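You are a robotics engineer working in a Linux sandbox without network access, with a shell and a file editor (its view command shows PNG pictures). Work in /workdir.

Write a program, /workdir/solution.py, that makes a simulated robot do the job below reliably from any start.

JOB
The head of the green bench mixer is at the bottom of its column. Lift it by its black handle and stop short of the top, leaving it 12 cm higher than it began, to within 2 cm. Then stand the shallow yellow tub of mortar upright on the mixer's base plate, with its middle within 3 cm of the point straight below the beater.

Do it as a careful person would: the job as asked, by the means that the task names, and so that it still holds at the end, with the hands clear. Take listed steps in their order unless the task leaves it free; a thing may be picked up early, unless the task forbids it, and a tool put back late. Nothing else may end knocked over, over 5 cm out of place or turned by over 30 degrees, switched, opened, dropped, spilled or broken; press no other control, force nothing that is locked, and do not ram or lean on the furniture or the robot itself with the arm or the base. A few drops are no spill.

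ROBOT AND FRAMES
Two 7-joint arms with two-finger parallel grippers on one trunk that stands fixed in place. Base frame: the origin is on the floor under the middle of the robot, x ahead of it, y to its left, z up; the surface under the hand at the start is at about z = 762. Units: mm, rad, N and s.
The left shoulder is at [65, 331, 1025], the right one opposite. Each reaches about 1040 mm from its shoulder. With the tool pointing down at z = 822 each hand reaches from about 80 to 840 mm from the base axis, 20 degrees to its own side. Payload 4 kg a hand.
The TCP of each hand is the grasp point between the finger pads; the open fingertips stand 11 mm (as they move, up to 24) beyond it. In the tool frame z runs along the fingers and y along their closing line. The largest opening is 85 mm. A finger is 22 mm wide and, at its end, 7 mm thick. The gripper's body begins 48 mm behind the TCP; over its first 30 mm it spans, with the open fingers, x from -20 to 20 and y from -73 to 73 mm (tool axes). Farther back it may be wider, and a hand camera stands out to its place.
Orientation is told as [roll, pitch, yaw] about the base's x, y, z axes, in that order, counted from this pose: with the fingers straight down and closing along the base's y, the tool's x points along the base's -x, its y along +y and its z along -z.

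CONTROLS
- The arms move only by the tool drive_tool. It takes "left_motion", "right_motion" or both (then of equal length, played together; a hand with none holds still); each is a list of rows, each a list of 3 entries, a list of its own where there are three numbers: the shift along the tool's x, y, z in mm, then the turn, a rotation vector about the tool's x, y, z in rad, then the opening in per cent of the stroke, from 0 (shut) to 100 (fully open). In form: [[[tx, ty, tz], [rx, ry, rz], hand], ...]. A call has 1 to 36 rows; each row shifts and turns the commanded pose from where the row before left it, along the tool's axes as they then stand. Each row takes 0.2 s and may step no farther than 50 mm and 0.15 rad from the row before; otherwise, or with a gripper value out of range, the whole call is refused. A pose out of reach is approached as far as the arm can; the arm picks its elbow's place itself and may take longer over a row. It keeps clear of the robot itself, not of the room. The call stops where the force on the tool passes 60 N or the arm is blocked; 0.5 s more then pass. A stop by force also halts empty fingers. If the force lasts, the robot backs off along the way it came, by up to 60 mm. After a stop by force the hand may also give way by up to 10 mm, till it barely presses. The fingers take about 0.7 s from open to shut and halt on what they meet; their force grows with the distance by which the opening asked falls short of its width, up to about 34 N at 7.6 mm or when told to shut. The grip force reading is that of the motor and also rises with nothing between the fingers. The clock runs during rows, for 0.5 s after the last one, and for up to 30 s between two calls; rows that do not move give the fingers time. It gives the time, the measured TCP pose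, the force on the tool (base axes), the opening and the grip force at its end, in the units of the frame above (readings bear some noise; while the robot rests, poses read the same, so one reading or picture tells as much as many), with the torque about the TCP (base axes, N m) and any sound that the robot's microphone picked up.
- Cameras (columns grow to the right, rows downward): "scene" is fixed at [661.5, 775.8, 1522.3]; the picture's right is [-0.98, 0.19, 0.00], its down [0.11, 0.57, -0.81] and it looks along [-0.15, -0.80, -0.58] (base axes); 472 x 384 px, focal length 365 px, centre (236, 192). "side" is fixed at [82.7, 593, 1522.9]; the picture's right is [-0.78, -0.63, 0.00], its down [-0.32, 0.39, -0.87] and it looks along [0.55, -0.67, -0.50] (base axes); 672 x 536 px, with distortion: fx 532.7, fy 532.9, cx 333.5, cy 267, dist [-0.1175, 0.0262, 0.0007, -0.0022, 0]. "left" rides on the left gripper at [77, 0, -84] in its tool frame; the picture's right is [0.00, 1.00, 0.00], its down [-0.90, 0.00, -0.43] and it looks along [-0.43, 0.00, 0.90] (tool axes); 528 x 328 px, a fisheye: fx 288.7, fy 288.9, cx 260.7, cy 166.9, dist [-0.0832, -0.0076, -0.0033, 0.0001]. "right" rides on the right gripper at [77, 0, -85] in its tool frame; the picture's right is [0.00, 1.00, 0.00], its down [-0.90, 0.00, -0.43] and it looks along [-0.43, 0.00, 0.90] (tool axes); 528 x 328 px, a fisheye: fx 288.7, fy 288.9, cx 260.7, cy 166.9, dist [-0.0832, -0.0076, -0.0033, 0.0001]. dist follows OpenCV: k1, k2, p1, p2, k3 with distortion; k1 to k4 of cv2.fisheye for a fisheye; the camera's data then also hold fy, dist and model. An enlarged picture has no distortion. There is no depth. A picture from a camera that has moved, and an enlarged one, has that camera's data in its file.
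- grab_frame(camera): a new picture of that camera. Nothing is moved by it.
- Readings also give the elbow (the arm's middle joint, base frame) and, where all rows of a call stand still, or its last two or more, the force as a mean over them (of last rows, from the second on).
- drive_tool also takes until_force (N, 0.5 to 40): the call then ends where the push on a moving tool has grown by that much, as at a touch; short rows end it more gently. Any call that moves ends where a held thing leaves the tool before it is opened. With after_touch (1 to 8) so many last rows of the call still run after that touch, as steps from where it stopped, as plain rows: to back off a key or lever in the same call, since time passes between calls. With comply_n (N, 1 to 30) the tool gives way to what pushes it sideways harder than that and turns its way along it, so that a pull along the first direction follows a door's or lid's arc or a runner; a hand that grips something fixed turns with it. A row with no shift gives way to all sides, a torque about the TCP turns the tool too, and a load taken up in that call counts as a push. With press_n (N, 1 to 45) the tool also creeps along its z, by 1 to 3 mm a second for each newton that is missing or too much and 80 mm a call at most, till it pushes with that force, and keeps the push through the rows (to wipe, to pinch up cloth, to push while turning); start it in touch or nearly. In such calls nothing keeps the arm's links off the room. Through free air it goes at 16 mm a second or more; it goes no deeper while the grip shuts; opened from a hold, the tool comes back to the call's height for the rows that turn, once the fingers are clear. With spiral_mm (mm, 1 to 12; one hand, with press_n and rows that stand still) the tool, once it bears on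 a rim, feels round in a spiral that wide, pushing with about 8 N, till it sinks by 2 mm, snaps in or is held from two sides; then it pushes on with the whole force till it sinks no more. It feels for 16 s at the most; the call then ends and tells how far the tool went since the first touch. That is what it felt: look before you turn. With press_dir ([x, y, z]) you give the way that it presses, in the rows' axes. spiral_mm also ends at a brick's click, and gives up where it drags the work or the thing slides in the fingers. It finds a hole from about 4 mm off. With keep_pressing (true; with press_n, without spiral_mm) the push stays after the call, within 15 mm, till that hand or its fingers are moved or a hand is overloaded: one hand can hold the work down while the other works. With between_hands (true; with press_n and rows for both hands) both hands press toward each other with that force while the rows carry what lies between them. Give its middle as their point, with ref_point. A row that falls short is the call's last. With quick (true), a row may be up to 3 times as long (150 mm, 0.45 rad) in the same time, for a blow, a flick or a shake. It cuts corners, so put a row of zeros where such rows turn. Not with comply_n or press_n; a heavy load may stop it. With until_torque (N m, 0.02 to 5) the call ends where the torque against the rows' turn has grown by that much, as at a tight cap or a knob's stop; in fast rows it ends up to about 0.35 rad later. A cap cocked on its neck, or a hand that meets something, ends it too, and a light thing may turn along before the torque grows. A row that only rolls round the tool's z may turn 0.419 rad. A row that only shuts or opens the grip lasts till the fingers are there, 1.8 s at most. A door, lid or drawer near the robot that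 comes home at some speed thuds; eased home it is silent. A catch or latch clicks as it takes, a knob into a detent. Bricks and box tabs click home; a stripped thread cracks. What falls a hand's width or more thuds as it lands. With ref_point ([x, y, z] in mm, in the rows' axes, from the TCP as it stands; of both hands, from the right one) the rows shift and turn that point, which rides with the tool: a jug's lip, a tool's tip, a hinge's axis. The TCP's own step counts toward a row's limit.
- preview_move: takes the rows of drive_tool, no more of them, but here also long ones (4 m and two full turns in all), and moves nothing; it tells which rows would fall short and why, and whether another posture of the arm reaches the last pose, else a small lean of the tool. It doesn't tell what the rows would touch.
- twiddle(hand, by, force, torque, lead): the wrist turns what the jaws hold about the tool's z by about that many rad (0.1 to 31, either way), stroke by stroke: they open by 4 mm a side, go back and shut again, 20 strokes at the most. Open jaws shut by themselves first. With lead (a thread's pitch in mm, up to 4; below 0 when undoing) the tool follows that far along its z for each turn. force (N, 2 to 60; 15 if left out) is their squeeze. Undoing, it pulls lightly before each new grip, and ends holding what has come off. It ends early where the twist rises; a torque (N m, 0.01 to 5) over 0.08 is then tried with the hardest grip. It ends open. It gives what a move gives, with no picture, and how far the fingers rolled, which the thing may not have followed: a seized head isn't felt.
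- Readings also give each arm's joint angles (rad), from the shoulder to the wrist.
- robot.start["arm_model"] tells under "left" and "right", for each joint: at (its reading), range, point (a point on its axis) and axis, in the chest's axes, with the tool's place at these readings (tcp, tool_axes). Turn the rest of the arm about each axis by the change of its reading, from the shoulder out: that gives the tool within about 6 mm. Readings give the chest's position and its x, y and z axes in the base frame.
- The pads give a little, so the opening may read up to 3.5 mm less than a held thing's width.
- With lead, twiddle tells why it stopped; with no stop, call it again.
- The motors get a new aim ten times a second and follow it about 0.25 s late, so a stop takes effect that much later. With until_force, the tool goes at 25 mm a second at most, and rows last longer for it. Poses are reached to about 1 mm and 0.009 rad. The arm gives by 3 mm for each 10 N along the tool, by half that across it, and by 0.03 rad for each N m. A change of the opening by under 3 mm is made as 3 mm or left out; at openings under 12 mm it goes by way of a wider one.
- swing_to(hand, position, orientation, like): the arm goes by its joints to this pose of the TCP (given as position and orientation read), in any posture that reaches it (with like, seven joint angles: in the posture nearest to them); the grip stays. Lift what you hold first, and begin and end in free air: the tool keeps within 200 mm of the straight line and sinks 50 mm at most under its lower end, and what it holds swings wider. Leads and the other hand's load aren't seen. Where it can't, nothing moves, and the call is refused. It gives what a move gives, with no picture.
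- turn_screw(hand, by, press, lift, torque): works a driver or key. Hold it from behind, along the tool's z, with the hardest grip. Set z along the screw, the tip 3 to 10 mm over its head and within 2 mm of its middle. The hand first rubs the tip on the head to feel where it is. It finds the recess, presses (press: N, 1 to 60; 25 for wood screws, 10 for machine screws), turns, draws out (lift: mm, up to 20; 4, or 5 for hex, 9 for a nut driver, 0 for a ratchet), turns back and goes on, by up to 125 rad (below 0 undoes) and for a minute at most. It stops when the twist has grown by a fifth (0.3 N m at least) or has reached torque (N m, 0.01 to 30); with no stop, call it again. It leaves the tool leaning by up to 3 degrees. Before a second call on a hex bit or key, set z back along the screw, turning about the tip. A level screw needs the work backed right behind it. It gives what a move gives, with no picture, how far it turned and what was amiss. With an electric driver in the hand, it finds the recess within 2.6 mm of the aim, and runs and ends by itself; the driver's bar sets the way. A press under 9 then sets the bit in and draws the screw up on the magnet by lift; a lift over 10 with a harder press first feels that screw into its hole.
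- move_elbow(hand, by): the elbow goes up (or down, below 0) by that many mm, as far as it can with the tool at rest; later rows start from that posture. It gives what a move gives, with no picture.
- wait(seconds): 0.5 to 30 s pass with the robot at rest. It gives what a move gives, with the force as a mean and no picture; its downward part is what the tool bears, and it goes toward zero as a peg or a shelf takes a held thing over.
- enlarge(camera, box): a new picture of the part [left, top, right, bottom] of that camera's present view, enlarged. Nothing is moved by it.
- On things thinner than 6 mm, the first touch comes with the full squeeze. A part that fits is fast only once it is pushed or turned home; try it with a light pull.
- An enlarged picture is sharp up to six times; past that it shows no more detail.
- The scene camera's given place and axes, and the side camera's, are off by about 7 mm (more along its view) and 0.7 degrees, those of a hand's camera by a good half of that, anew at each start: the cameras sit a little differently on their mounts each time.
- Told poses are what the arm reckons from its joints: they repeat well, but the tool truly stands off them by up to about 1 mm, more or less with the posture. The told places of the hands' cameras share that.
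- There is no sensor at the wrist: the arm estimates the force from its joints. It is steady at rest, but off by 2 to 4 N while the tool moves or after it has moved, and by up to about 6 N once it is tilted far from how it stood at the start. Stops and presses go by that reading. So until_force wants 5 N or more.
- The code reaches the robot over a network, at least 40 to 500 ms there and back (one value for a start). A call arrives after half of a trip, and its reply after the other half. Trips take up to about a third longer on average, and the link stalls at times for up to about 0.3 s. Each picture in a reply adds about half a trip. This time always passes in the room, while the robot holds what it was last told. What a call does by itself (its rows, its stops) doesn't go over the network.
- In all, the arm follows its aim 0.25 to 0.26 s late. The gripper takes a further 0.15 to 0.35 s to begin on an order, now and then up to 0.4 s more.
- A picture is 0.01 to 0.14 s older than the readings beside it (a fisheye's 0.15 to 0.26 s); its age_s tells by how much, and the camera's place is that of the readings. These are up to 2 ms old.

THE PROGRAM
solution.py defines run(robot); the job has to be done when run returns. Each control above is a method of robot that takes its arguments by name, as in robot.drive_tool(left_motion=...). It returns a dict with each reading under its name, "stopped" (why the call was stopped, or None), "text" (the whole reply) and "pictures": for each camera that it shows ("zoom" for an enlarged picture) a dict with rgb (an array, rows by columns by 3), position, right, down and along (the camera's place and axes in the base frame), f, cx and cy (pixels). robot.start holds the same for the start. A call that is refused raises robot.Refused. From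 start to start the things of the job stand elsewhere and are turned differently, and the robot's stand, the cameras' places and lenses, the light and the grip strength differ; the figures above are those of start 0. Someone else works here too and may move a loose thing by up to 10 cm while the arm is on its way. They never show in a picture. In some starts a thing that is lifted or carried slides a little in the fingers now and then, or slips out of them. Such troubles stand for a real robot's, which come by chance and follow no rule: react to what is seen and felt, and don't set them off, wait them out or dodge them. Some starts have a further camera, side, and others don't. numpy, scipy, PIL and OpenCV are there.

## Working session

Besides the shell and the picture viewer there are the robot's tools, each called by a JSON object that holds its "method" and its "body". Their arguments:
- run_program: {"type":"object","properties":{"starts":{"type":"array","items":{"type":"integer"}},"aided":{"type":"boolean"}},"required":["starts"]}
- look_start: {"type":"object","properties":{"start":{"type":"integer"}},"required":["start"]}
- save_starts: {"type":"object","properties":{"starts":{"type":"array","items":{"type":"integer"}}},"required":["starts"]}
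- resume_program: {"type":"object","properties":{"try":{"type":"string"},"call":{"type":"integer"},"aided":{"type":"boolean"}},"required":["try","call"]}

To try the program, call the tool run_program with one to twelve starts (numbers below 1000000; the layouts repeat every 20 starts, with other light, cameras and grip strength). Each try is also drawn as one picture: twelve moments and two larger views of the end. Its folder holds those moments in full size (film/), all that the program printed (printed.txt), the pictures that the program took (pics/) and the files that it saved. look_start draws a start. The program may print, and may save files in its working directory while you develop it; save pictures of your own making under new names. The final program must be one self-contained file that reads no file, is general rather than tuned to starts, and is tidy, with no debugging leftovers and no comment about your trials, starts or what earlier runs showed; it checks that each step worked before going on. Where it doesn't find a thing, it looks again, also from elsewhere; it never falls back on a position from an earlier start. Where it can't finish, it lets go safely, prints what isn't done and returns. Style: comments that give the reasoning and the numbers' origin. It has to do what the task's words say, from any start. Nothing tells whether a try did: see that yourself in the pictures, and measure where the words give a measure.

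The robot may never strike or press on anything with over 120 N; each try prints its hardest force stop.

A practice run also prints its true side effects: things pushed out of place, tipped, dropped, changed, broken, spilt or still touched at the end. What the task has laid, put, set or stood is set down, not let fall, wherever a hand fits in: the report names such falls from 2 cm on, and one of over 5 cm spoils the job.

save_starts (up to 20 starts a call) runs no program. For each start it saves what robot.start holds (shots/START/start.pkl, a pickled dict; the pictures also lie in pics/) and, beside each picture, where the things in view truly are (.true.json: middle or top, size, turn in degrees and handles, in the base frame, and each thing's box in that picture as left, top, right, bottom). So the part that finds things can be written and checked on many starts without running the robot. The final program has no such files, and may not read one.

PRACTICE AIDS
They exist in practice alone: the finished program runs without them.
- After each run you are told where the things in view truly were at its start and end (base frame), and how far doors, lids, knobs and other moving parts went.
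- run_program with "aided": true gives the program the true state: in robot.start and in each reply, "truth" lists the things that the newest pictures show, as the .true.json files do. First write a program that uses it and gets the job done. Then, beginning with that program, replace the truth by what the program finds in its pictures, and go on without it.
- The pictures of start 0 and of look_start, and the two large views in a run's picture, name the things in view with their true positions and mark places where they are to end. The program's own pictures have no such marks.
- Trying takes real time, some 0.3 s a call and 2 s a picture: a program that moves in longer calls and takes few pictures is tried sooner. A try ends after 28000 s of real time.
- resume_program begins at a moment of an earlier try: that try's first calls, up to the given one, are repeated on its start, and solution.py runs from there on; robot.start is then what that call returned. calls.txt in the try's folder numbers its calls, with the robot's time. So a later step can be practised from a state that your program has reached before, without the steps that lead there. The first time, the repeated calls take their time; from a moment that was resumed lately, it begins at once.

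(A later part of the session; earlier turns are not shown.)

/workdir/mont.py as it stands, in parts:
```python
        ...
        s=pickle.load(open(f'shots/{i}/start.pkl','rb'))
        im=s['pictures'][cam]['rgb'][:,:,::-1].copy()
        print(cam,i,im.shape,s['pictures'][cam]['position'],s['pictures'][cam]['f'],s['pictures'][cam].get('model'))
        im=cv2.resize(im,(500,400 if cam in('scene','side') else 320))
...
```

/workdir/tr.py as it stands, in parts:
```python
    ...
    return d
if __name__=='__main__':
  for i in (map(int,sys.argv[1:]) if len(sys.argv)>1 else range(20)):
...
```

```bash
cd /workdir; mkdir -p dev; cat > dev/lib.py <<'E'
import numpy as np, cv2, pickle
from scipy.spatial.transform import Rotation as Rot
R0=np.diag([-1.,1.,-1.])
def unit(v):
    v=np.asarray(v,float); return v/np.linalg.norm(v,axis=-1,keepdims=True)
def rpy2R(o): return Rot.from_euler('xyz',o).as_matrix()@R0
def R2rpy(R): return Rot.from_matrix(R@R0.T).as_euler('xyz')
def frame(z,xh):
    z=unit(z); x=unit(np.asarray(xh,float)-np.dot(xh,z)*z); return np.column_stack([x,np.cross(z,x),z])
CAM=np.array([77,0,-84.])
def campose(c,t,up=(0,0,1)):
    a=unit(np.subtract(t,c)); u=unit(np.asarray(up,float)-np.dot(up,a)*a)
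    z=0.903*a+0.429*u; R=frame(z,u)
    return np.asarray(c,float)-R@CAM,R
def project(p,P):
    A=np.array([p['right'],p['down'],p['along']]); q=(np.asarray(P,float)-p['position'])@A.T
    x=q[...,0]/q[...,2]; y=q[...,1]/q[...,2]; m=p.get('model')
    if m=='fisheye':
        r=np.hypot(q[...,0],q[...,1])+1e-9; th=np.arctan2(r,q[...,2]); k=p['dist']
        d=th*(1+k[0]*th**2+k[1]*th**4+k[2]*th**6+k[3]*th**8); x=q[...,0]/r*d; y=q[...,1]/r*d
    elif m=='radial':
        k=p['dist']; r2=x*x+y*y; s=1+k[0]*r2+k[1]*r2**2+k[4]*r2**3
        x,y=x*s+2*k[2]*x*y+k[3]*(r2+2*x*x),y*s+k[2]*(r2+2*y*y)+2*k[3]*x*y
    return np.stack([p['cx']+p['f']*x,p['cy']+p.get('fy',p['f'])*y],-1)
def rays(p,uv):
    uv=np.asarray(uv,float).reshape(-1,1,2); K=np.array([[p['f'],0,p['cx']],[0,p.get('fy',p['f']),p['cy']],[0,0,1.]]); m=p.get('model')
    if m=='fisheye': n=cv2.fisheye.undistortPoints(uv,K,np.array(p['dist'],float))
    else: n=cv2.undistortPoints(uv,K,np.array(p['dist'],float) if m else None)
    n=np.c_[n.reshape(-1,2),np.ones(len(n))]
    return unit(n@np.array([p['right'],p['down'],p['along']]))
class Arm:
    def __init__(s,robot,h='left'):
        s.r=robot; s.h=h; s.last=robot.start; s.n=0
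    @property
    def p(s): return np.array(s.last[s.h+'_position'],float)
    @property
    def R(s): return rpy2R(s.last[s.h+'_orientation'])
    def rows(s,p,R,g,step=45,turn=0.14,p0=None,Ra=None):
        p0=s.p if p0 is None else p0; Ra=s.R if Ra is None else Ra
        R=Ra if R is None else R
        w=Rot.from_matrix(Ra.T@R).as_rotvec(); d=np.asarray(p,float)-p0
        n=int(max(1,np.ceil(np.linalg.norm(d)/step),np.ceil(np.linalg.norm(w)/turn)))
        return [[((Ra@Rot.from_rotvec(w*i/n).as_matrix()).T@d/n).tolist(),(w/n).tolist(),g] for i in range(n)]
    def drive(s,rows,**k):
        for i in range(0,len(rows),36):
            s.last=s.r.drive_tool(**{s.h+'_motion':rows[i:i+36]},**k)
            if s.last['stopped']: break
        s.show(); return s.last
    def show(s,t=''):
        l=s.last;h=s.h
        print(t,'t',l['clock'],'p',l[h+'_position'],'o',l[h+'_orientation'],'F',l[h+'_force'],'T',l[h+'_ft_torque'],'gap',l[h+'_finger_gap'],l[h+'_grasp_force'],'q',l[h+'_joint angles'],'el',l[h+'_elbow'],l['stopped'],l.get('sound'))
    def move(s,p,R=None,g=100,step=45,turn=.14,**k): return s.drive(s.rows(p,R,g,step,turn),**k)
    def swing(s,p,R,like=None):
        k={} if like is None else dict(like=list(like))
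        s.last=s.r.swing_to(hand=s.h,position=list(map(float,p)),orientation=R2rpy(R).tolist(),**k); s.show('swing')
    def snap(s,name,cam=None,box=None):
        cam=cam or s.h
        r=s.r.grab_frame(camera=cam) if box is None else s.r.enlarge(camera=cam,box=[int(b) for b in box])
        p=dict(r['pictures'][cam if box is None else 'zoom']); p['truth']=r.get('truth')
        pickle.dump(p,open(name+'.pkl','wb')); return p
def thing(r,name):
    t=r['truth']; t=t['things'] if isinstance(t,dict) and 'things' in t else t
    for x in t:
        if x['name']==name: return x
E
cat > dev/e1.py <<'E'
def run(robot):
    print(robot.start['truth'])
    a=Arm(robot)
    B=np.array(thing(robot.start,"mixer's base plate")['top']); T=np.array(thing(robot.start,'mortar tub')['centre'])
    a.snap('z_side_mixer','side',[20,200,290,500]); a.snap('z_side_tub','side',[240,335,350,435])
    p,R=campose([B[0]-380,B[1],1300],B+[-50,0,130])
    print(robot.preview_move(left_motion=a.rows(p,R,100,500,4))['text'])
    a.swing(p,R,like=[0.3,0,0,1.5,0,1.3,0]); print(a.last['text']); a.snap('v0')
    for i,(c,t,u) in enumerate([(B+[-300,0,300],B+[0,0,200],(0,0,1)),(B+[-300,0,190],B+[0,0,130],(0,0,1)),(B+[-250,230,200],B+[0,0,150],(0,0,1)),(B+[-60,330,260],B+[0,0,170],(0,0,1)),(B+[-300,200,400],B+[0,0,170],(0,0,1)),
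        (B+[-170,0,560],B+[-60,0,250],(1,0,0)),(T+[-120,0,480],T,(1,0,0)),(T+[0,0,300],T,(1,0,0)),(T+[-200,100,330],T,(0,0,1)),(T+[-200,200,200],T,(0,0,1))]):
        p,R=campose(c,t,u); r=a.move(p,R); print(p,list(r['pictures'])); a.snap(f'v{i+1}')
    print(r['text'])
    a.snap('z_tub','left',[170,90,350,240])
E
cat dev/lib.py dev/e1.py > solution.py
```

```text
(no output)
```

{"method": "run_program", "body": {"starts": [0], "aided": true}}

```text
start 0: the program ran to its end; ended at 27 s after 26 calls; force stops 0; side effects: none; picture: runs/002_start0/film.png
truly, at the start (base frame, mm): mixer head middle [845.0, 221.0, 1061.0], slid to 0.0 (shut 0.0, open 170.0); mortar tub middle [650.0, 34.0, 797.0], turned -178.0 degrees; mixer's base plate top [790.0, 220.0, 784.0], turned -90.0 degrees; measuring jug middle [380.0, -180.0, 834.0], turned -70.0 degrees; patched panel middle [410.0, -447.0, 769.0], turned -90.0 degrees; skimmed sample panel middle [595.0, -200.0, 769.0], turned -90.0 degrees
truly, at the end (base frame, mm): mixer head middle [845.0, 221.0, 1061.0], slid to 0.0 (shut 0.0, open 170.0); mortar tub middle [650.0, 34.0, 797.0], turned -178.0 degrees; mixer's base plate top [790.0, 220.0, 784.0], turned -90.0 degrees; mixing pail middle [400.0, 30.0, 822.0], turned -90.0 degrees; bench scale middle [420.0, 250.0, 771.0], turned -90.0 degrees; bench scale tare button middle [334.0, 195.0, 781.0], slid to -0.0 (shut 0.0, open 2.0); beater middle [790.0, 220.0, 921.0], turned to 0.0 degrees (shut 0.0, open 360.0); measuring jug middle [380.0, -180.0, 834.0], turned -70.0 degrees; patched panel middle [410.0, -447.0, 769.0], turned -90.0 degrees; sanding drawer middle [482.0, 7.0, 633.0], slid to 0.0 (shut 0.0, open 330.0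); skimmed sample panel middle [595.0, -200.0, 769.0], turned -90.0 degrees; mixer switch middle [883.0, 141.0, 837.0], turned to -8.0 degrees (shut -8.0, open 8.0)
truly, parts that move: mixer head slides from 0 (shut) to 170 (open) mm: 0 at the start, 0 to 0 on the way, 0 at the end; bench scale tare button slides from 0 (shut) to 2 (open) mm: -0 at the start, -0 to -0 on the way, -0 at the end; beater turns from 0 (shut) to 360 (open) degrees: 0 at the start, 0 to 0 on the way, 0 at the end; dial turns from 0 (shut) to 355 (open) degrees: 0 at the start, 0 to 0 on the way, 0 at the end; mixer switch turns from -8 (shut) to 8 (open) degrees: -8 at the start, -8 to -8 on the way, -8 at the end; fan heater heat dial turns from 0 (shut) to 120 (open) degrees: 0 at the start, 0 to 0 on the way, 0 at the end; sanding drawer slides from 0 (shut) to 330 (open) mm: 0 at the start, 0 to 0 on the way, 0 at the end
33.1, 440.0, 1392.0] None None
[747.26438137 455.04590247 983.41402392] []
 t 16.4 p [521.0, 222.6, 1113.5] o [0.005, 1.391, 3.133] F [-7.9, 2.1, 0.4] T [-0.12, -0.29, -0.17] gap 85.2 0.1 q [-0.557, 0.497, -1.499, 2.529, -0.894, -1.424, 0.749] el [220.0, 443.0, 1398.1] None None
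[ 551.40914615  379.06056924 1097.17903607] []
 t 18.8 p [624.1, 219.9, 1229.7] o [-0.002, 0.782, 3.136] F [-5.4, 0.7, 0.7] T [-0.07, -0.42, -0.07] gap 85.2 0.0 q [-0.627, 0.607, -1.74, 1.408, -1.88, -1.353, 2.159] el [243.0, 478.1, 1374.0] None None
[ 624.84693175  220.         1230.15138449] []
 t 20.7 p [524.9, 34.2, 1163.0] o [-0.005, 0.698, -3.14] F [-2.1, 1.9, -0.1] T [-0.27, -0.19, -0.12] gap 85.2 0.1 q [-0.007, 0.555, -1.445, 1.454, -1.901, -1.491, 1.724] el [276.1, 342.0, 1386.0] None None
[ 523.91189403   34.         1163.21100683] []
 t 23.0 p [616.1, 33.1, 988.3] o [0.003, 0.44, 3.142] F [-3.1, 0.8, -0.2] T [-0.14, -0.47, -0.07] gap 85.2 0.1 q [0.021, 0.913, -1.297, 1.353, -1.848, -1.363, 1.831] el [389.1, 333.1, 1286.8] None None
[616.49578507  34.         988.08504427] []
 t 25.2 p [479.7, 119.3, 1018.1] o [0.009, 1.037, 2.684] F [-7.2, 1.7, 1.8] T [-0.14, -0.31, 0.27] gap 85.2 0.0 q [-0.632, 0.745, -1.677, 2.475, -0.979, -1.03, 1.19] el [278.8, 506.1, 1337.9] None None
[ 479.83737905  119.08131047 1018.04054188] []
 t 26.7 p [482.5, 126.4, 1005.8] o [0.018, 1.079, 2.655] F [-7.4, 2.7, 0.8] T [-0.02, -0.43, 0.14] gap 85.2 0.1 q [-0.658, 0.672, -1.496, 2.531, -0.693, -0.913, 0.986] el [256.9, 496.0, 1358.2] None None
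[499.20404054 184.79595946 906.76184406] []
clock: 26.7
left_position: [482.5, 126.4, 1005.8]
left_orientation: [0.018, 1.079, 2.655]
left_force: [-7.4, 2.7, 0.8]
left_ft_torque: [-0.02, -0.43, 0.14]
left_finger_gap: 85.2
left_grasp_force: 0.1
left_joint angles: [-0.658, 0.672, -1.496, 2.531, -0.693, -0.913, 0.986]
left_elbow: [256.9, 496.0, 1358.2]
left hand out of reach, approached as far as the arm can: row 1 (row 1: joint 4 at its end (1 is at the shoulder); short by 18.0 mm and 0.07 rad)
right_position: [373.7, -335.7, 1129.6]
right_orientation: [0.0, -0.002, -0.002]
right_force: [-1.4, 0.6, -0.2]
right_ft_torque: [-0.13, -0.31, 0.07]
right_finger_gap: 85.2
right_grasp_force: 0.0
right_joint angles: [-1.881, -0.314, -1.396, 1.567, -0.311, 1.627, -2.667]
right_elbow: [91.0, -198.1, 1422.9]
left joints allow a turn about the tool's z of: [2.793, -4.712]
chest position: [-0.0, -0.1, 1024.8]
chest axes: [[1.0, 0.0, 0.0], [0.0, 1.0, 0.0], [0.0, 0.0, 1.0]]
```

```bash
cd /workdir; ls runs/002_start0 runs/002_start0/*/; cut -c1-260 runs/002_start0/printed.txt | head -45; cat > dev/sheet.py <<'E'
import sys,cv2,numpy as np,pickle
out=sys.argv[1]; cols=int(sys.argv[2]); w=int(sys.argv[3]); ims=[]
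for f in sys.argv[4:]:
    im=pickle.load(open(f,'rb'))['rgb'][:,:,::-1] if f.endswith('pkl') else cv2.imread(f)
    im=cv2.resize(im,(w,int(w*im.shape[0]/im.shape[1])),interpolation=cv2.INTER_CUBIC if w>im.shape[1] else cv2.INTER_AREA)
    im=(255*(im/255.)**0.75).astype(np.uint8)
    cv2.putText(im,f[-34:],(3,14),0,0.45,(0,255,255),1); ims.append(im)
rows=[]
for i in range(0,len(ims),cols):
    r=ims[i:i+cols]; h=max(x.shape[0] for x in r)
    r=[np.pad(x,((0,h-x.shape[0]),(0,0),(0,0))) for x in r]+[np.zeros((h,w,3),np.uint8)]*(cols-len(r))
    rows.append(np.hstack(r))
cv2.imwrite(out,np.vstack(rows))
E
```

```text
runs/002_start0:
calls.txt
film
film.png
pics
printed.txt
solution.py
v0.pkl
v1.pkl
v10.pkl
v2.pkl
v3.pkl
v4.pkl
v5.pkl
v6.pkl
v7.pkl
v8.pkl
v9.pkl
z_side_mixer.pkl
z_side_tub.pkl
z_tub.pkl

runs/002_start0/film/:
00_0s.png
01_0s.png
02_8s.png
03_8s.png
04_13s.png
05_13s.png
06_19s.png
07_19s.png
08_25s.png
09_25s.png
10_27s.png
11_27s.png

runs/002_start0/pics/:
000_left.json
000_left.png
000_right.json
000_right.png
000_scene.json
000_scene.png
000_side.json
000_side.png
001_zoom.json
001_zoom.png
002_zoom.json
002_zoom.png
006_left.json
006_left.png
008_left.json
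008_left.png
011_left.json
011_left.png
013_left.json
013_left.png
015_left.json
015_left.png
017_left.json
017_left.png
020_left.json
020_left.png
022_left.json
022_left.png
024_left.json
024_left.png
027_left.json
027_left.png
029_left.json
029_left.png
030_zoom.json
030_zoom.png
[{'name': 'mixer head', 'centre': [845.0, 221.0, 1061.0], 'handles': [[695.0, 220.0, 1035.0]], 'moves': 'slides', 'axis': [0.0, 0.0, 1.0], 'now': 0.0, 'shut_open': [0.0, 170.0]}, {'name': 'mortar tub', 'centre': [650.0, 34.0, 797.0], 'size': [146.0, 142.0, 70.
every row is in reach
swing t 7.5 p [455.2, 219.7, 1195.1] o [0.004, 1.152, -3.14] F [-9.1, 2.8, 3.1] T [-0.35, -0.22, -0.25] gap 85.2 0.0 q [-0.686, -0.62, -0.681, 2.222, -0.85, 0.323, 0.515] el [-135.9, 179.1, 1365.1] None None
clock: 7.5
left_position: [455.2, 219.7, 1195.1]
left_orientation: [0.004, 1.152, -3.14]
left_force: [-9.1, 2.8, 3.1]
left_ft_torque: [-0.35, -0.22, -0.25]
left_finger_gap: 85.2
left_grasp_force: 0.0
left_joint angles: [-0.686, -0.62, -0.681, 2.222, -0.85, 0.323, 0.515]
left_elbow: [-135.9, 179.1, 1365.1]
right_position: [373.6, -335.7, 1129.6]
right_orientation: [0.0, -0.002, -0.002]
right_force: [0.2, -1.1, 0.1]
right_ft_torque: [-0.04, 0.15, -0.08]
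right_finger_gap: 85.2
right_grasp_force: 0.1
right_joint angles: [-1.881, -0.312, -1.396, 1.567, -0.309, 1.627, -2.667]
right_elbow: [91.0, -198.0, 1423.1]
chest position: [-0.0, -0.1, 1024.8]
chest axes: [[1.0, 0.0, 0.0], [0.0, 1.0, 0.0], [0.0, 0.0, 1.0]]
 t 11.8 p [514.2, 220.1, 1115.2] o [0.007, 1.391, -3.133] F [-9.5, 4.7, 0.4] T [-0.09, -0.22, -0.56] gap 85.2 0.0 q [-0.518, 0.478, -1.501, 2.527, -0.948, -1.449, 0.738] el [218.0, 432.8, 1400.9] None None
[ 582.73083637  220.         1017.77317775] []
 t 13.1 p [515.7, 219.2, 1112.7] o [0.016, 1.398, -3.124] F [-10.0, 4.5, 0.3] T [-0.22, -0.17, -0.49] gap 85.2 0.1 q [-0.487, 0.513, -1.492, 2.534, -0.939, -1.497, 0.738] el [232.0, 434.0, 1394.1] None None
[590.22918374 220.         919.78643411] []
 t 14.2 p [516.7, 220.2, 1113.2] o [0.018, 1.4, -3.122] F [-9.3, 4.1, 0.9] T [-0.17, -0.12, -0.61] gap 85.2 0.1 q [-0.492, 0.515, -1.491, 2.532, -0.934, -1.496, 0.74] el [232.0, 435.0, 1394.0] None None
[615.70907586 380.34765021 934.99300048] []
 t 15.3 p [519.3, 221.0, 1112.1] o [0.017, 1.398, -3.131] F [-9.3, 2.8, 1.4] T [-0.19, 0.06, -0.25] gap 85.2 0.0 q [-0.508, 0.524, -1.491, 2.532, -0.909, -1.485, 0.745] el [233.1, 440.0, 1392.0] None None
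[747.26438137 455.04590247 983.41402392] []
 t 16.4 p [521.0, 222.6, 1113.5] o [0.005, 1.391, 3.133] F [-7.9, 2.1, 0.4] T [-0.12, -0.29, -0.17] gap 85.2 0.1 q [-0.557, 0.497, -1.499, 2.529, -0.894, -1.424, 0.749] el [220.0, 443.0, 1398.1] None None
[ 551.40914615  379.06056924 1097.17903607] []
 t 18.8 p [624.1, 219.9, 1229.7] o [-0.002, 0.782, 3.136] F [-5.4, 0.7, 0.7] T [-0.07, -0.42, -0.07] gap 85.2 0.0 q [-0.627, 0.607, -1.74, 1.408, -1.88, -1.353, 2.159] el [243.0, 478.1, 1374.0] None None
[ 624.84693175  220.         1230.15138449] []
 t 20.7 p [524.9, 34.2, 1163.0] o [-0.005, 0.698, -3.14] F [-2.1, 1.9, -0.1] T [-0.27, -0.19, -0.12] gap 85.2 0.1 q [-0.007, 0.555, -1.445, 1.454, -1.901, -1.491, 1.724] el [276.1, 342.0, 1386.0] None None
[ 523.91189403   34.         1163.21100683] []
 t 23.0 p [616.1, 33.1, 988.3] o [0.003, 0.44, 3.142] F [-3.1, 0.8, -0.2] T [-0.14, -0.47, -0.07] gap 85.2 0.1 q [0.021, 0.913, -1.297, 1.353, -1.848, -1.363, 1.831] el [389.1, 333.1, 1286.8] None None
[616.49578507  34.         988.08504427] []
 t 25.2 p [479.7, 119.3, 1018.1] o [0.009, 1.037, 2.684] F [-7.2, 1.7, 1.8] T [-0.14, -0.31, 0.27] gap 85.2 0.0 q [-0.632, 0.745, -1.677, 2.475, -0.979, -1.03, 1.19] el [278.8, 506.1, 1337.9] None None
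[ 479.83737905  119.08131047 1018.04054188] []
 t 26.7 p [482.5, 126.4, 1005.8] o [0.018, 1.079, 2.655] F [-7.4, 2.7, 0.8] T [-0.02, -0.43, 0.14] gap 85.2 0.1 q [-0.658, 0.672, -1.496, 2.531, -0.693, -0.913, 0.986] el [256.9, 496.0, 1358.2] None None
[499.20404054 184.79595946 906.76184406] []
clock: 26.7
left_position: [482.5, 126.4, 1005.8]
left_orientation: [0.018, 1.079, 2.655]
```

```bash
cd /workdir/runs/002_start0; python3 ../../dev/sheet.py ../../tmp/a.png 3 660 z_side_mixer.pkl z_side_tub.pkl z_tub.pkl v0.pkl v1.pkl v6.pkl v7.pkl v8.pkl v10.pkl; cat pics/030_zoom.json; python3 -c "
import cv2;print(cv2.imread('pics/030_zoom.png').shape,cv2.imread('pics/001_zoom.png').shape)"; cat calls.txt | cut -c1-150 | head
```

```text
{"position": [449.9, 146.2, 1113.0], "right": [-0.4806, -0.8769, 0.0098], "down": [-0.7101, 0.3826, -0.5911], "along": [0.5146, -0.291, -0.8066], "f": 786.1, "cx": 265.9, "cy": 269.7, "age_s": 0.197}(528, 528, 3) (538, 672, 3)
1 0.1 s enlarge
2 0.4 s enlarge
3 0.6 s preview_move
4 7.5 s swing_to
5 7.7 s grab_frame
6 11.8 s drive_tool
7 11.9 s grab_frame
8 13.1 s drive_tool
9 13.2 s grab_frame
10 14.2 s drive_tool
```

View /workdir/tmp/a.png

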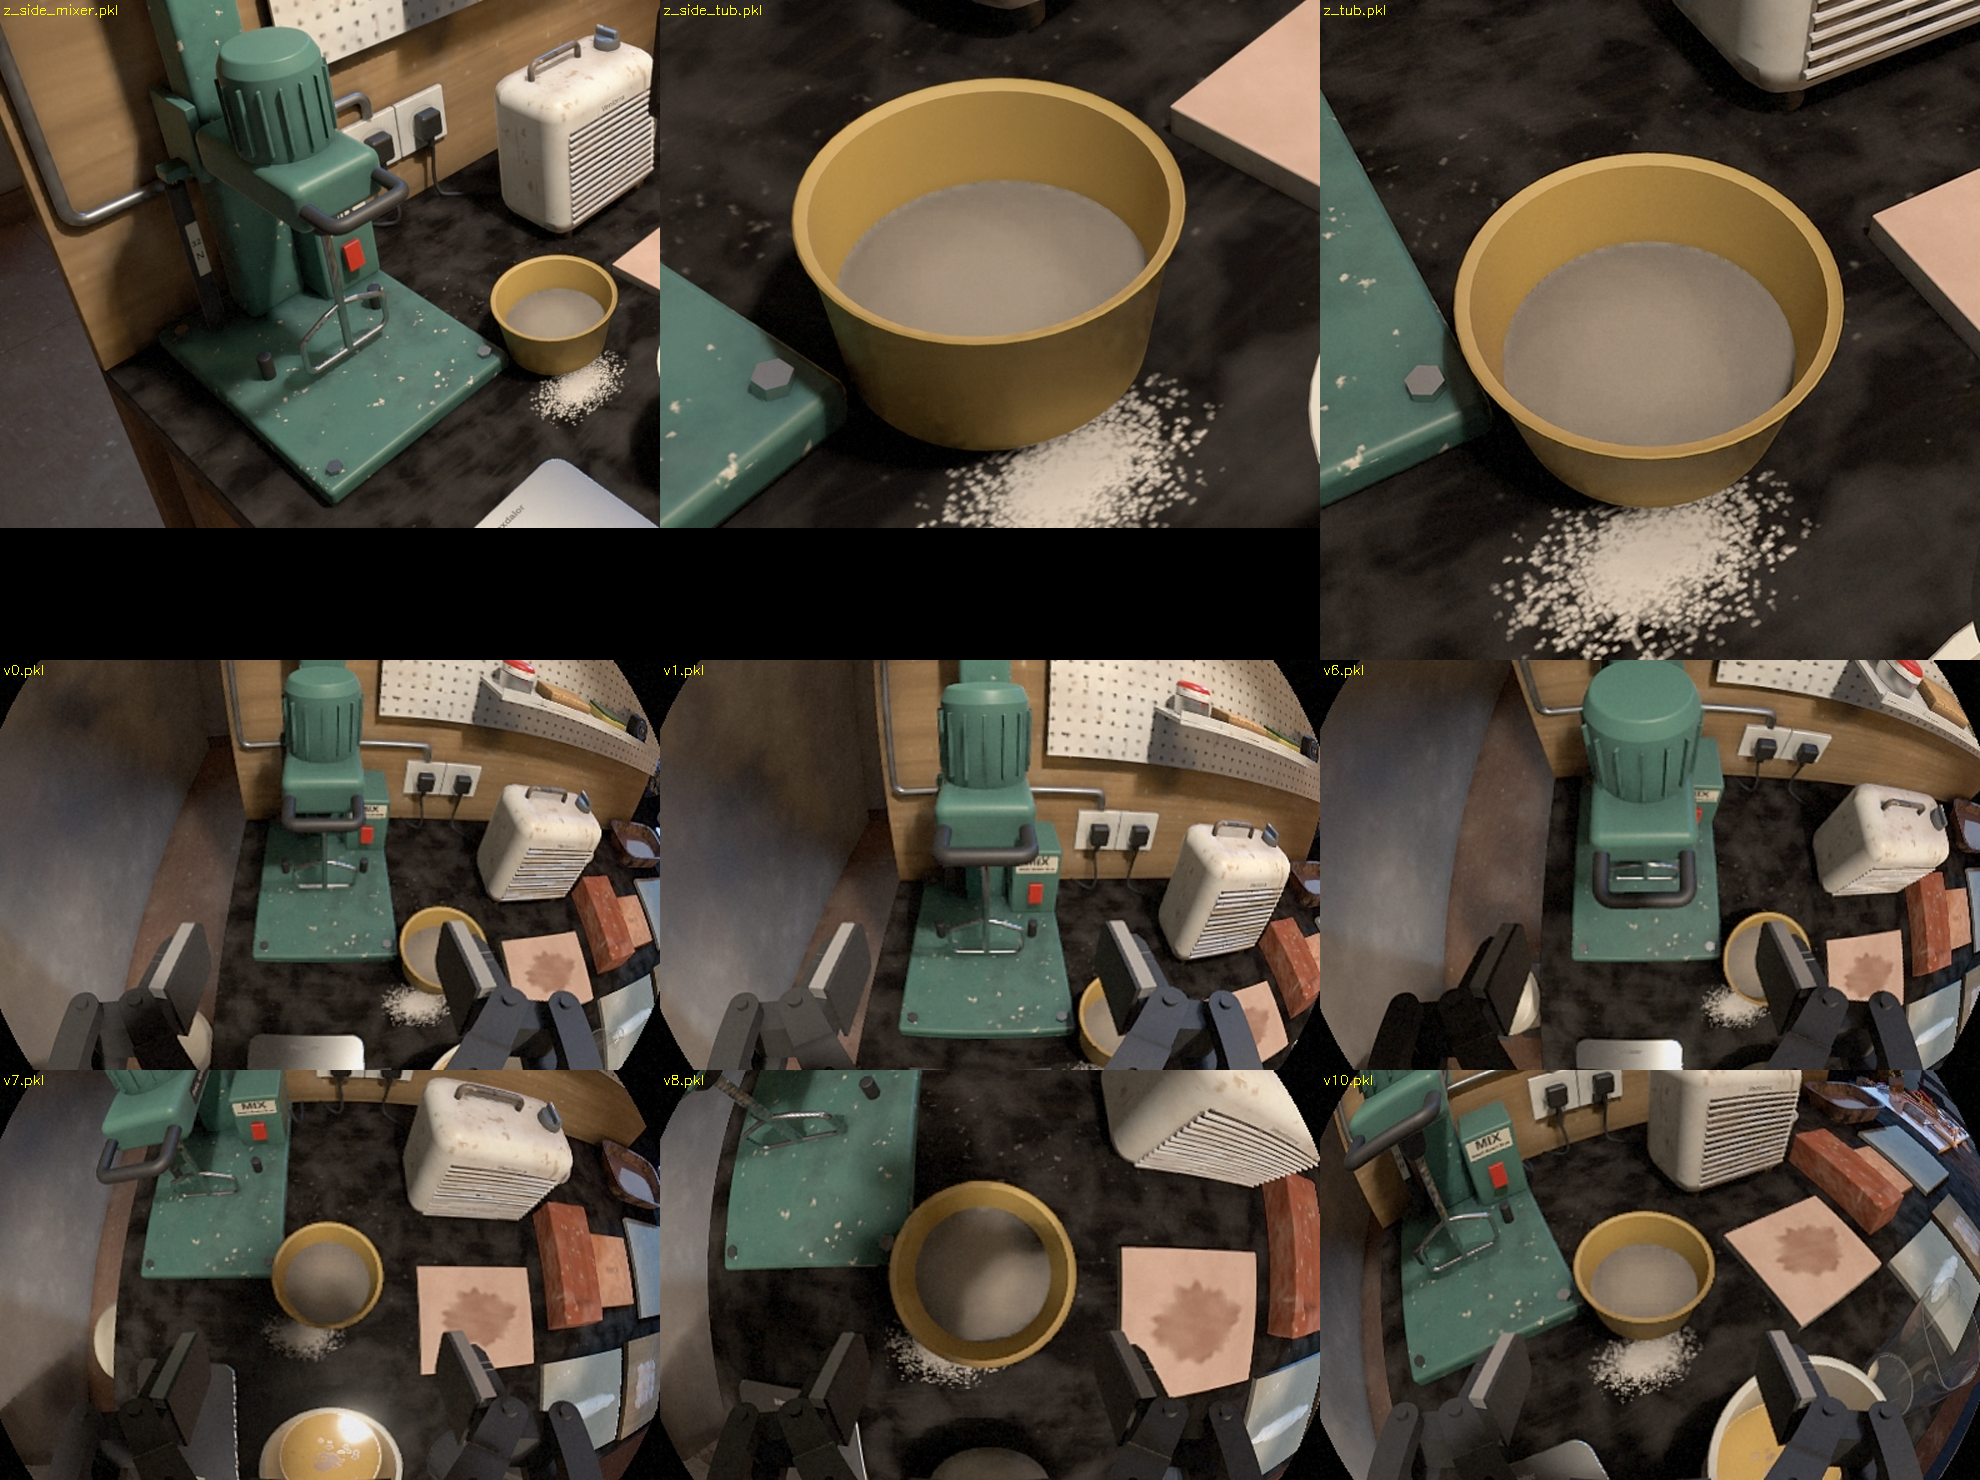

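```bash
cd /workdir; cat > dev/ortho.py <<'E'
import sys; sys.path.insert(0,'/workdir/dev')
from lib import *
def ortho(p,o,ea,eb,ra,rb,s,grid=20):
    a=np.arange(ra[0],ra[1],1/s); b=np.arange(rb[0],rb[1],1/s)
    A,B=np.meshgrid(a,b); P=np.array(o)+A[...,None]*np.array(ea)+B[...,None]*np.array(eb)
    uv=project(p,P).astype(np.float32)
    im=cv2.remap(p['rgb'],uv[...,0],uv[...,1],cv2.INTER_CUBIC)[:,:,::-1]
    im=(255*(im/255.)**0.7).astype(np.uint8); ov=im.copy()
    for v in range(int(np.ceil(ra[0]/grid))*grid,ra[1],grid):
        x=int((v-ra[0])*s); cv2.line(ov,(x,0),(x,9999),(255,255,255)); cv2.putText(im,str(v),(x-8,10),0,.33,(0,255,255));cv2.putText(ov,str(v),(x-8,10),0,.33,(0,255,255))
    for v in range(int(np.ceil(rb[0]/grid))*grid,rb[1],grid):
        y=int((v-rb[0])*s); cv2.line(ov,(0,y),(9999,y),(255,255,255)); cv2.putText(im,str(v),(0,y),0,.33,(0,255,255));cv2.putText(ov,str(v),(0,y),0,.33,(0,255,255))
    return cv2.addWeighted(im,.75,ov,.25,0)
def L(f): return pickle.load(open(f,'rb'))
if __name__=='__main__':
    d='runs/002_start0/'
    r1=[ortho(L(d+v+'.pkl'),[790,220,1035],[0,1,0],[1,0,0],(-100,100),(-130,40),3) for v in('v0','v6','v7')]
    r2=[ortho(L(d+v+'.pkl'),[790,220,784],[0,1,0],[1,0,0],(-150,150),(-160,140),2) for v in('v1','v7','v8')]
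    r3=[ortho(L(d+v+'.pkl'),[650,34,831],[0,1,0],[1,0,0],(-100,100),(-90,90),3) for v in('v7','v8','z_tub')]
    cv2.imwrite('tmp/a.png',np.vstack([np.hstack(r) for r in (r1,r2,r3)]))
E
python3 dev/ortho.py; python3 -c "
import pickle
d={}
for i in range(11):
  for t in pickle.load(open(f'runs/002_start0/v{i}.pkl','rb'))['truth']: d[t['name']]=t
for t in d.values(): print(t)"
```

```text
{'name': 'mixer head', 'centre': [845.0, 221.0, 1061.0], 'handles': [[695.0, 220.0, 1035.0]], 'moves': 'slides', 'axis': [0.0, 0.0, 1.0], 'now': 0.0, 'shut_open': [0.0, 170.0]}
{'name': 'mortar tub', 'centre': [650.0, 34.0, 797.0], 'size': [146.0, 142.0, 70.0], 'yaw': -178.0, 'tilt': 0, 'foot_top_z': [762.0, 831.0]}
{'name': "mixer's base plate", 'top': [790.0, 220.0, 784.0], 'size': [170.0, 170.0], 'yaw': -90.0}
{'name': 'measuring jug', 'centre': [380.0, -180.0, 834.0], 'size': [173.0, 120.0, 145.0], 'yaw': -70.0, 'tilt': 0, 'foot_top_z': [762.0, 907.0], 'handles': [[407.0, -256.0, 842.0]]}
{'name': 'patched panel', 'centre': [410.0, -447.0, 769.0], 'size': [244.0, 200.0, 15.0], 'yaw': -90.0, 'tilt': 0, 'foot_top_z': [762.0, 777.0]}
{'name': 'bench scale', 'centre': [420.0, 250.0, 771.0], 'size': [170.0, 220.0, 18.0], 'yaw': -90.0, 'tilt': 0, 'foot_top_z': [762.0, 780.0]}
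{'name': 'bench scale tare button', 'centre': [334.0, 195.0, 781.0], 'handles': [[334.0, 195.0, 783.0]], 'moves': 'slides', 'axis': [0.0, 0.0, -1.0], 'now': -0.0, 'shut_open': [0.0, 2.0]}
{'name': 'beater', 'centre': [790.0, 220.0, 921.0], 'moves': 'turns', 'axis': [0.0, 0.0, 1.0], 'pivot': [790.0, 220.0, 762.0], 'now': 0.0, 'shut_open': [0.0, 360.0]}
{'name': 'mixing pail', 'centre': [400.0, 30.0, 822.0], 'size': [166.0, 162.0, 120.0], 'yaw': -90.0, 'tilt': 0, 'foot_top_z': [762.0, 882.0]}
{'name': 'skimmed sample panel', 'centre': [595.0, -200.0, 769.0], 'size': [200.0, 160.0, 15.0], 'yaw': -90.0, 'tilt': 0, 'foot_top_z': [762.0, 777.0]}
{'name': 'spanner', 'centre': [974.0, 39.0, 1454.0], 'size': [174.0, 30.0, 9.0], 'yaw': 168.0, 'tilt': 93, 'foot_top_z': [1367.0, 1541.0], 'handles': [[974.0, 38.0, 1453.0]]}
{'name': 'setting timer', 'centre': [943.0, -110.0, 1157.0], 'size': [62.0, 62.0, 34.0], 'yaw': -90.0, 'tilt': 0, 'foot_top_z': [1140.0, 1174.0]}
{'name': 'dial', 'centre': [943.0, -110.0, 1188.0], 'moves': 'turns', 'axis': [0.0, 0.0, -1.0], 'pivot': [943.0, -110.0, 1179.0], 'now': 0.0, 'shut_open': [0.0, 355.0]}
{'name': 'mixer switch', 'centre': [883.0, 141.0, 837.0], 'handles': [[880.0, 141.0, 848.0]], 'moves': 'turns', 'axis': [0.0, -1.0, 0.0], 'pivot': [885.0, 141.0, 837.0], 'now': -8.0, 'shut_open': [-8.0, 8.0]}
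{'name': 'fan heater', 'centre': [820.0, -200.0, 888.0], 'size': [220.0, 130.0, 252.0], 'yaw': -90.0, 'tilt': 0, 'foot_top_z': [762.0, 1014.0], 'handles': [[830.0, -170.0, 1007.0]]}
{'name': 'fan heater heat dial', 'centre': [820.0, -265.0, 996.0], 'handles': [[820.0, -265.0, 995.0]], 'moves': 'turns', 'axis': [0.0, 0.0, -1.0], 'pivot': [820.0, -265.0, 985.0], 'now': 0.0, 'shut_open': [0.0, 120.0]}
{'name': 'sanding drawer', 'centre': [482.0, 7.0, 633.0], 'handles': [[261.0, 7.0, 646.0]], 'moves': 'slides', 'axis': [-1.0, 0.0, 0.0], 'now': 0.0, 'shut_open': [0.0, 330.0]}
{'name': 'bench mixer plug', 'centre': [1003.0, 10.0, 882.0], 'size': [36.0, 40.0, 43.0], 'yaw': -90.0, 'tilt': 90, 'foot_top_z': [862.0, 902.0]}
```

View /workdir/tmp/a.png

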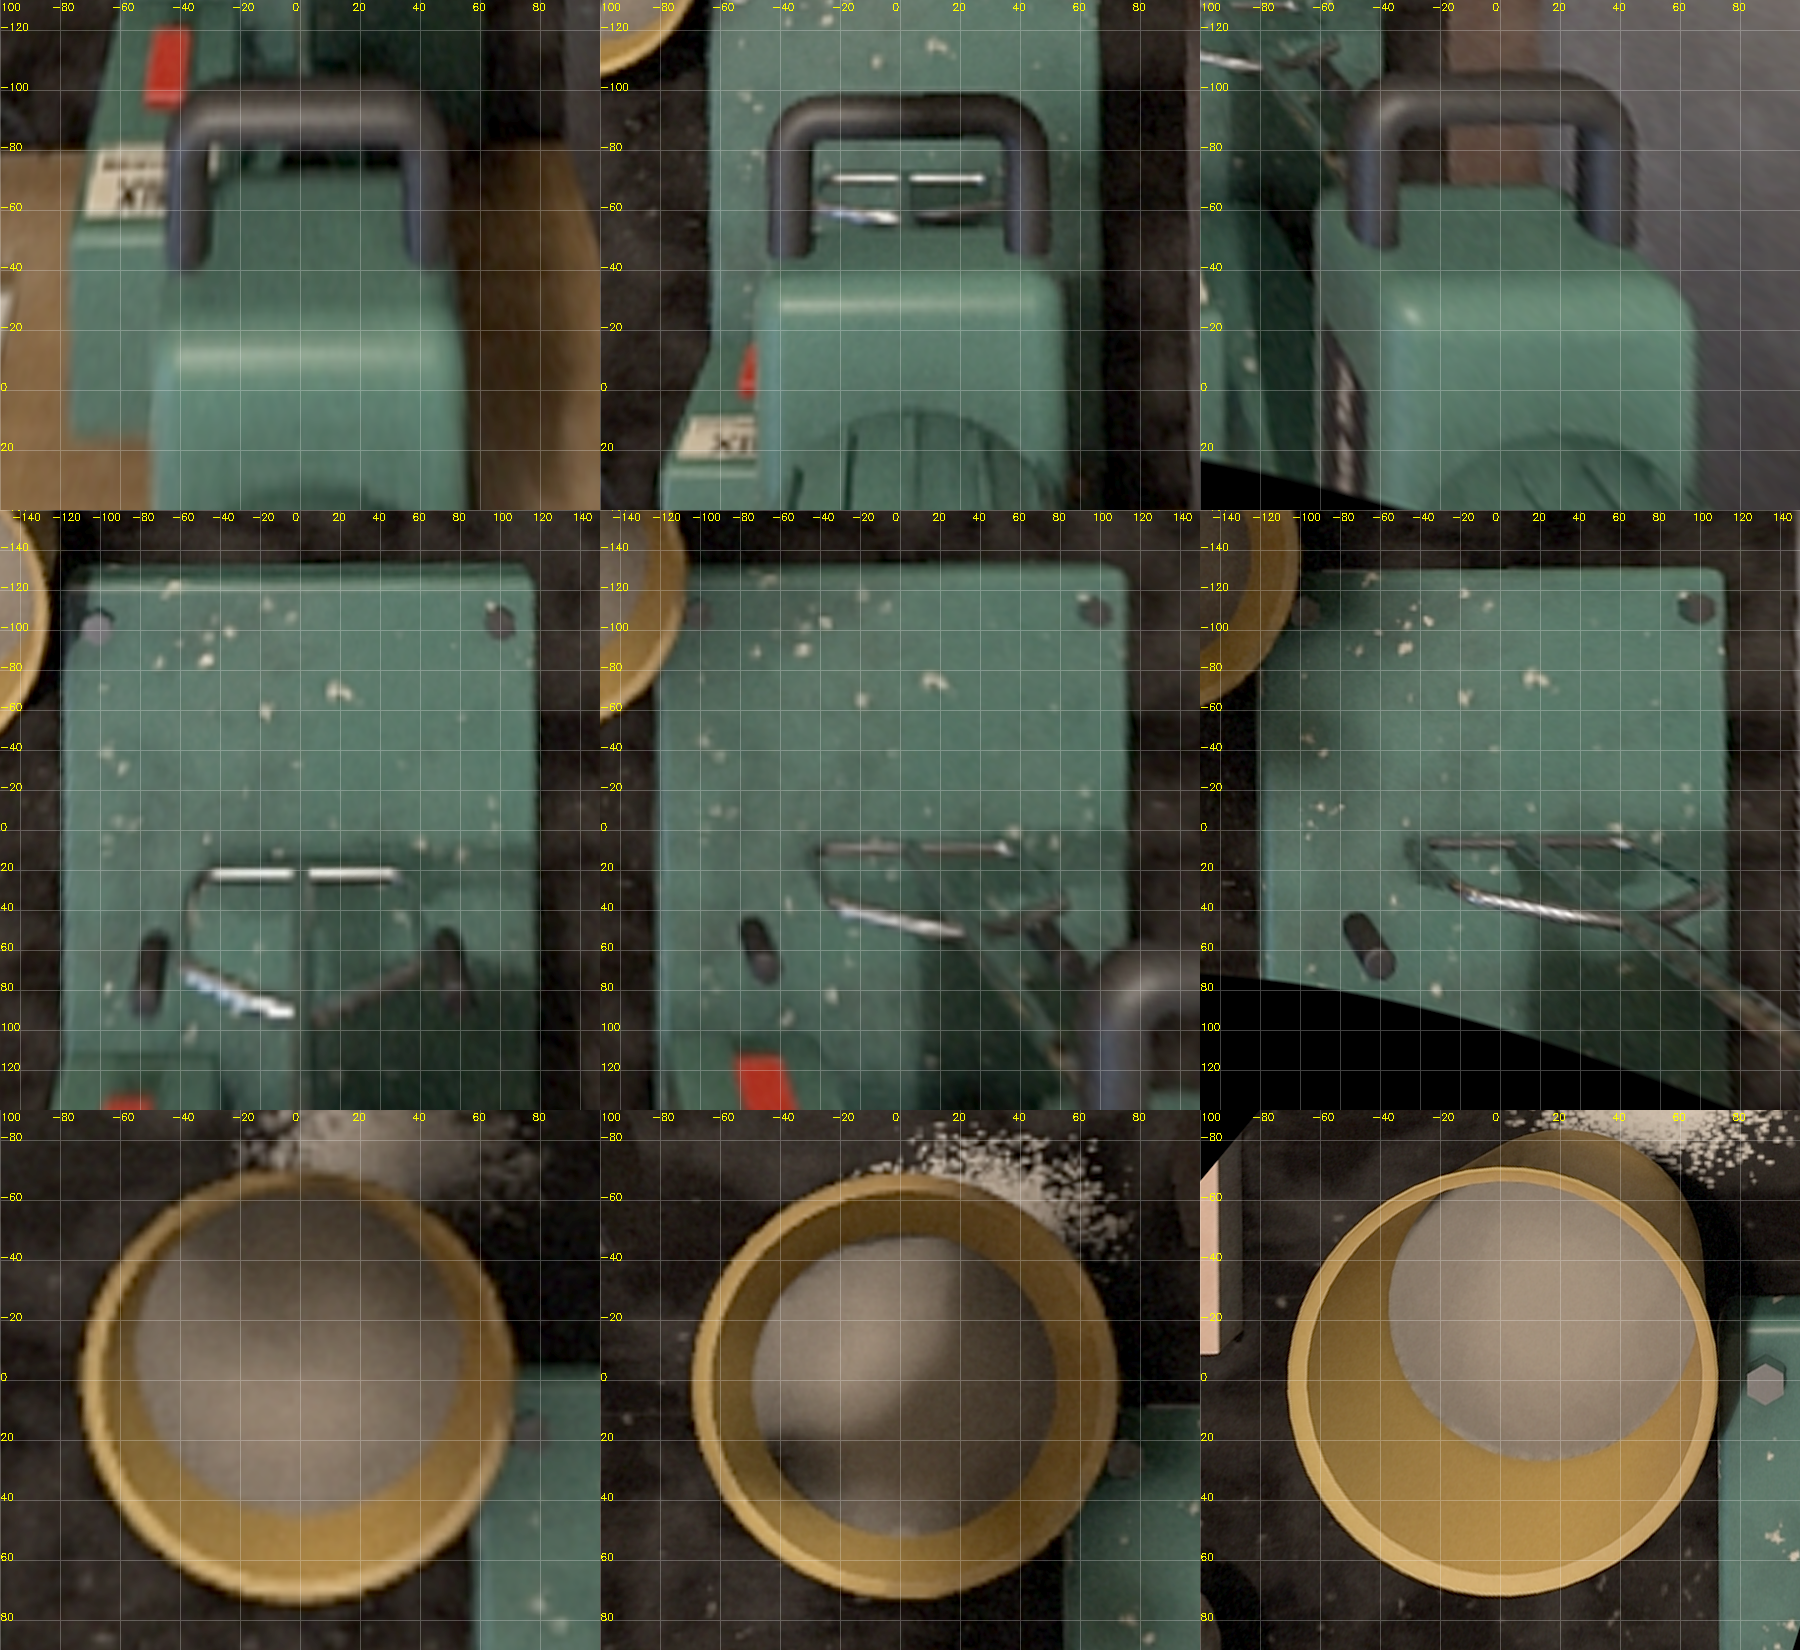

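View /workdir/runs/002_start0/film.png

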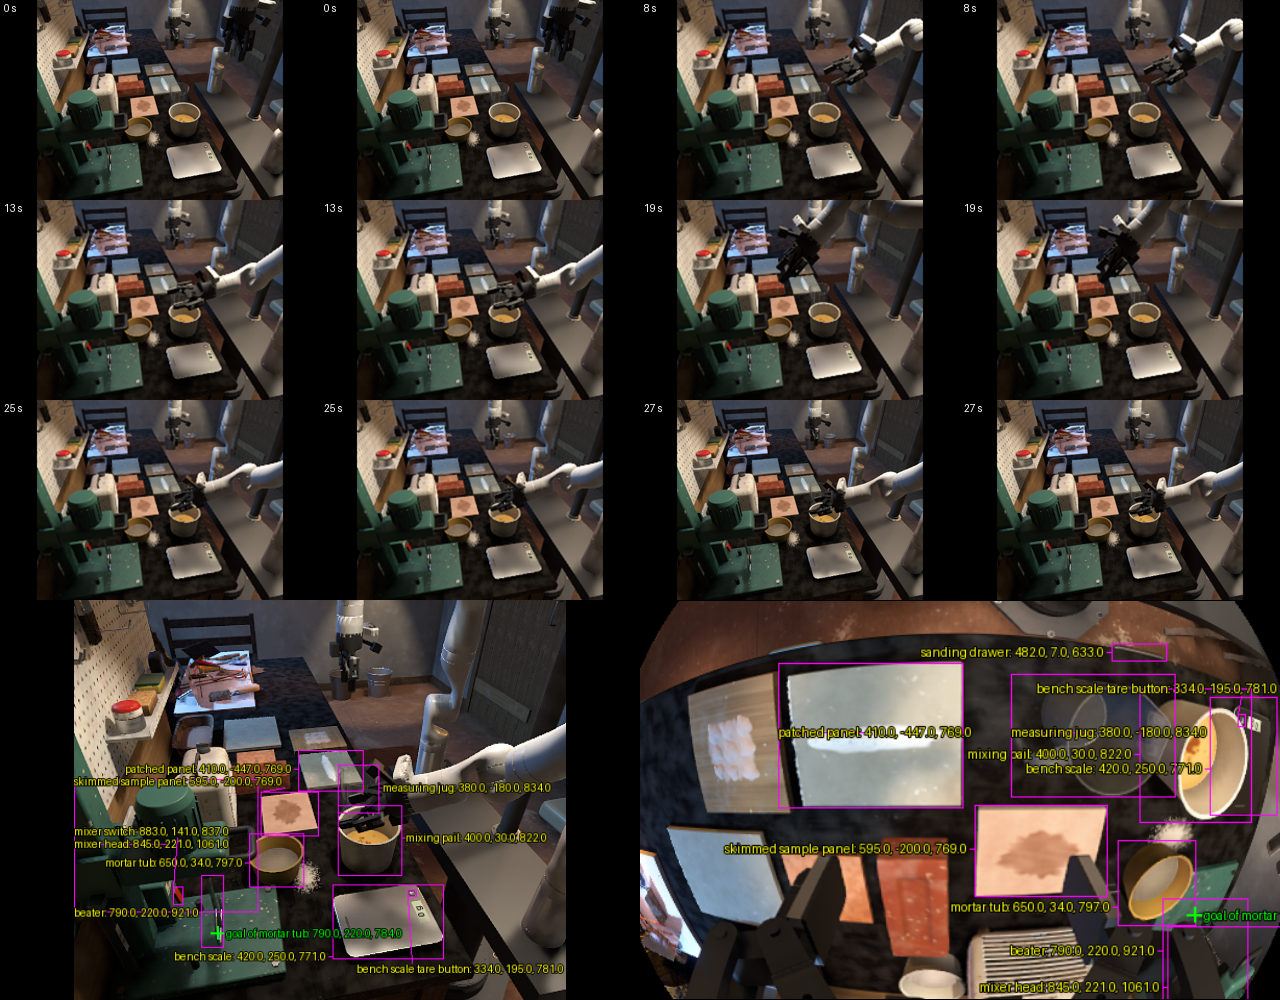

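```bash
cd /workdir; cat > dev/e2.py <<'E'
def tubpose(T,az,lean,depth,taper=11):
    az,lean,taper=np.radians([az,lean,taper])
    out=np.array([np.cos(az),np.sin(az),0]); up=np.array([0,0,1.]); tan=np.cross(up,out)
    w=up*np.cos(taper)+out*np.sin(taper)
    z=-(w*np.cos(lean)+tan*np.sin(lean))
    return T+out*68-w*depth, frame(z,-tan)
def run(robot):
    a=Arm(robot)
    B=np.array(thing(robot.start,"mixer's base plate")['top']); T=np.array(thing(robot.start,'mortar tub')['centre'])
    def tr(n):
        p=a.snap(n); print(n,[(t['name'],t['centre'],t.get('tilt'),t.get('now'),t.get('foot_top_z')) for t in p['truth'] if t['name'] in('mortar tub','mixer head')]); return p
    a.move(*campose([300,213,1300],[800,200,850],(0,0,-1))); tr('s0')
    a.move(*campose(B+[-260,0,520],B+[-70,0,150],(0,0,-1))); tr('s1')
    H=B+[-95,0,251]; z=np.array([np.cos(.55),0,-np.sin(.55)]); R=frame(z,[0,-1,0])
    a.move(H-z*110,R,60); tr('h0')
    a.move(H-z*50,R,55); tr('h1')
    a.move(H,R,55,step=10,until_force=12); a.drive([[[0,0,0],[0,0,0],0]]*2); tr('h2'); p0=a.p
    for d in (10,40,80,120):
        a.move(p0+[0,0,d],R,0,step=8); tr(f'l{d}')
    a.snap('side1','side')
    a.drive([[[0,0,0],[0,0,0],55]]*2); a.move(a.p-z*110,R,55); tr('h3')
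    T=np.array([T[0],T[1],831.])
    G,R=tubpose(T,100,30,12)
    a.move(G-R[:,2]*250,R,45); p=tr('t0'); T[:2]=thing(p,'mortar tub')['centre'][:2]; G,R=tubpose(T,100,30,12)
    a.move(G-R[:,2]*70,R,40); tr('t1')
    a.move(G,R,40,step=10,until_force=10); tr('t2')
    a.drive([[[0,0,0],[0,0,0],0]]*3); tr('t3')
    a.move(G+[0,0,20],R,0,step=5); tr('t4')
    a.move(G+[0,0,45],R,0,step=5); tr('t5'); a.snap('zs','side',[200,250,400,450]); a.snap('zc','scene',[140,170,260,290])
    a.last=robot.wait(seconds=3); a.show(); tr('t6')
    G2,R=tubpose(B+[-100,0,69+23],100,30,12); a.move(G2,R,0,step=15); tr('t7')
    G2,R=tubpose(B+[0,0,69+23],100,30,12); a.move(G2,R,0,step=15); tr('t8'); a.snap('zs2','side',[60,230,310,480]); a.snap('zc2','scene',[60,200,240,380])
    a.move(G2+[0,0,-23],R,0,step=3,until_force=10); tr('t9')
    a.drive([[[0,0,0],[0,0,0],35]]*2); tr('t10'); a.move(a.p-R[:,2]*70,R,35,step=15);tr('t11'); a.move(a.p+[-150,0,30],R,35); tr('t12')
E
cat dev/lib.py dev/e2.py > solution.py
```

```text
(no output)
```

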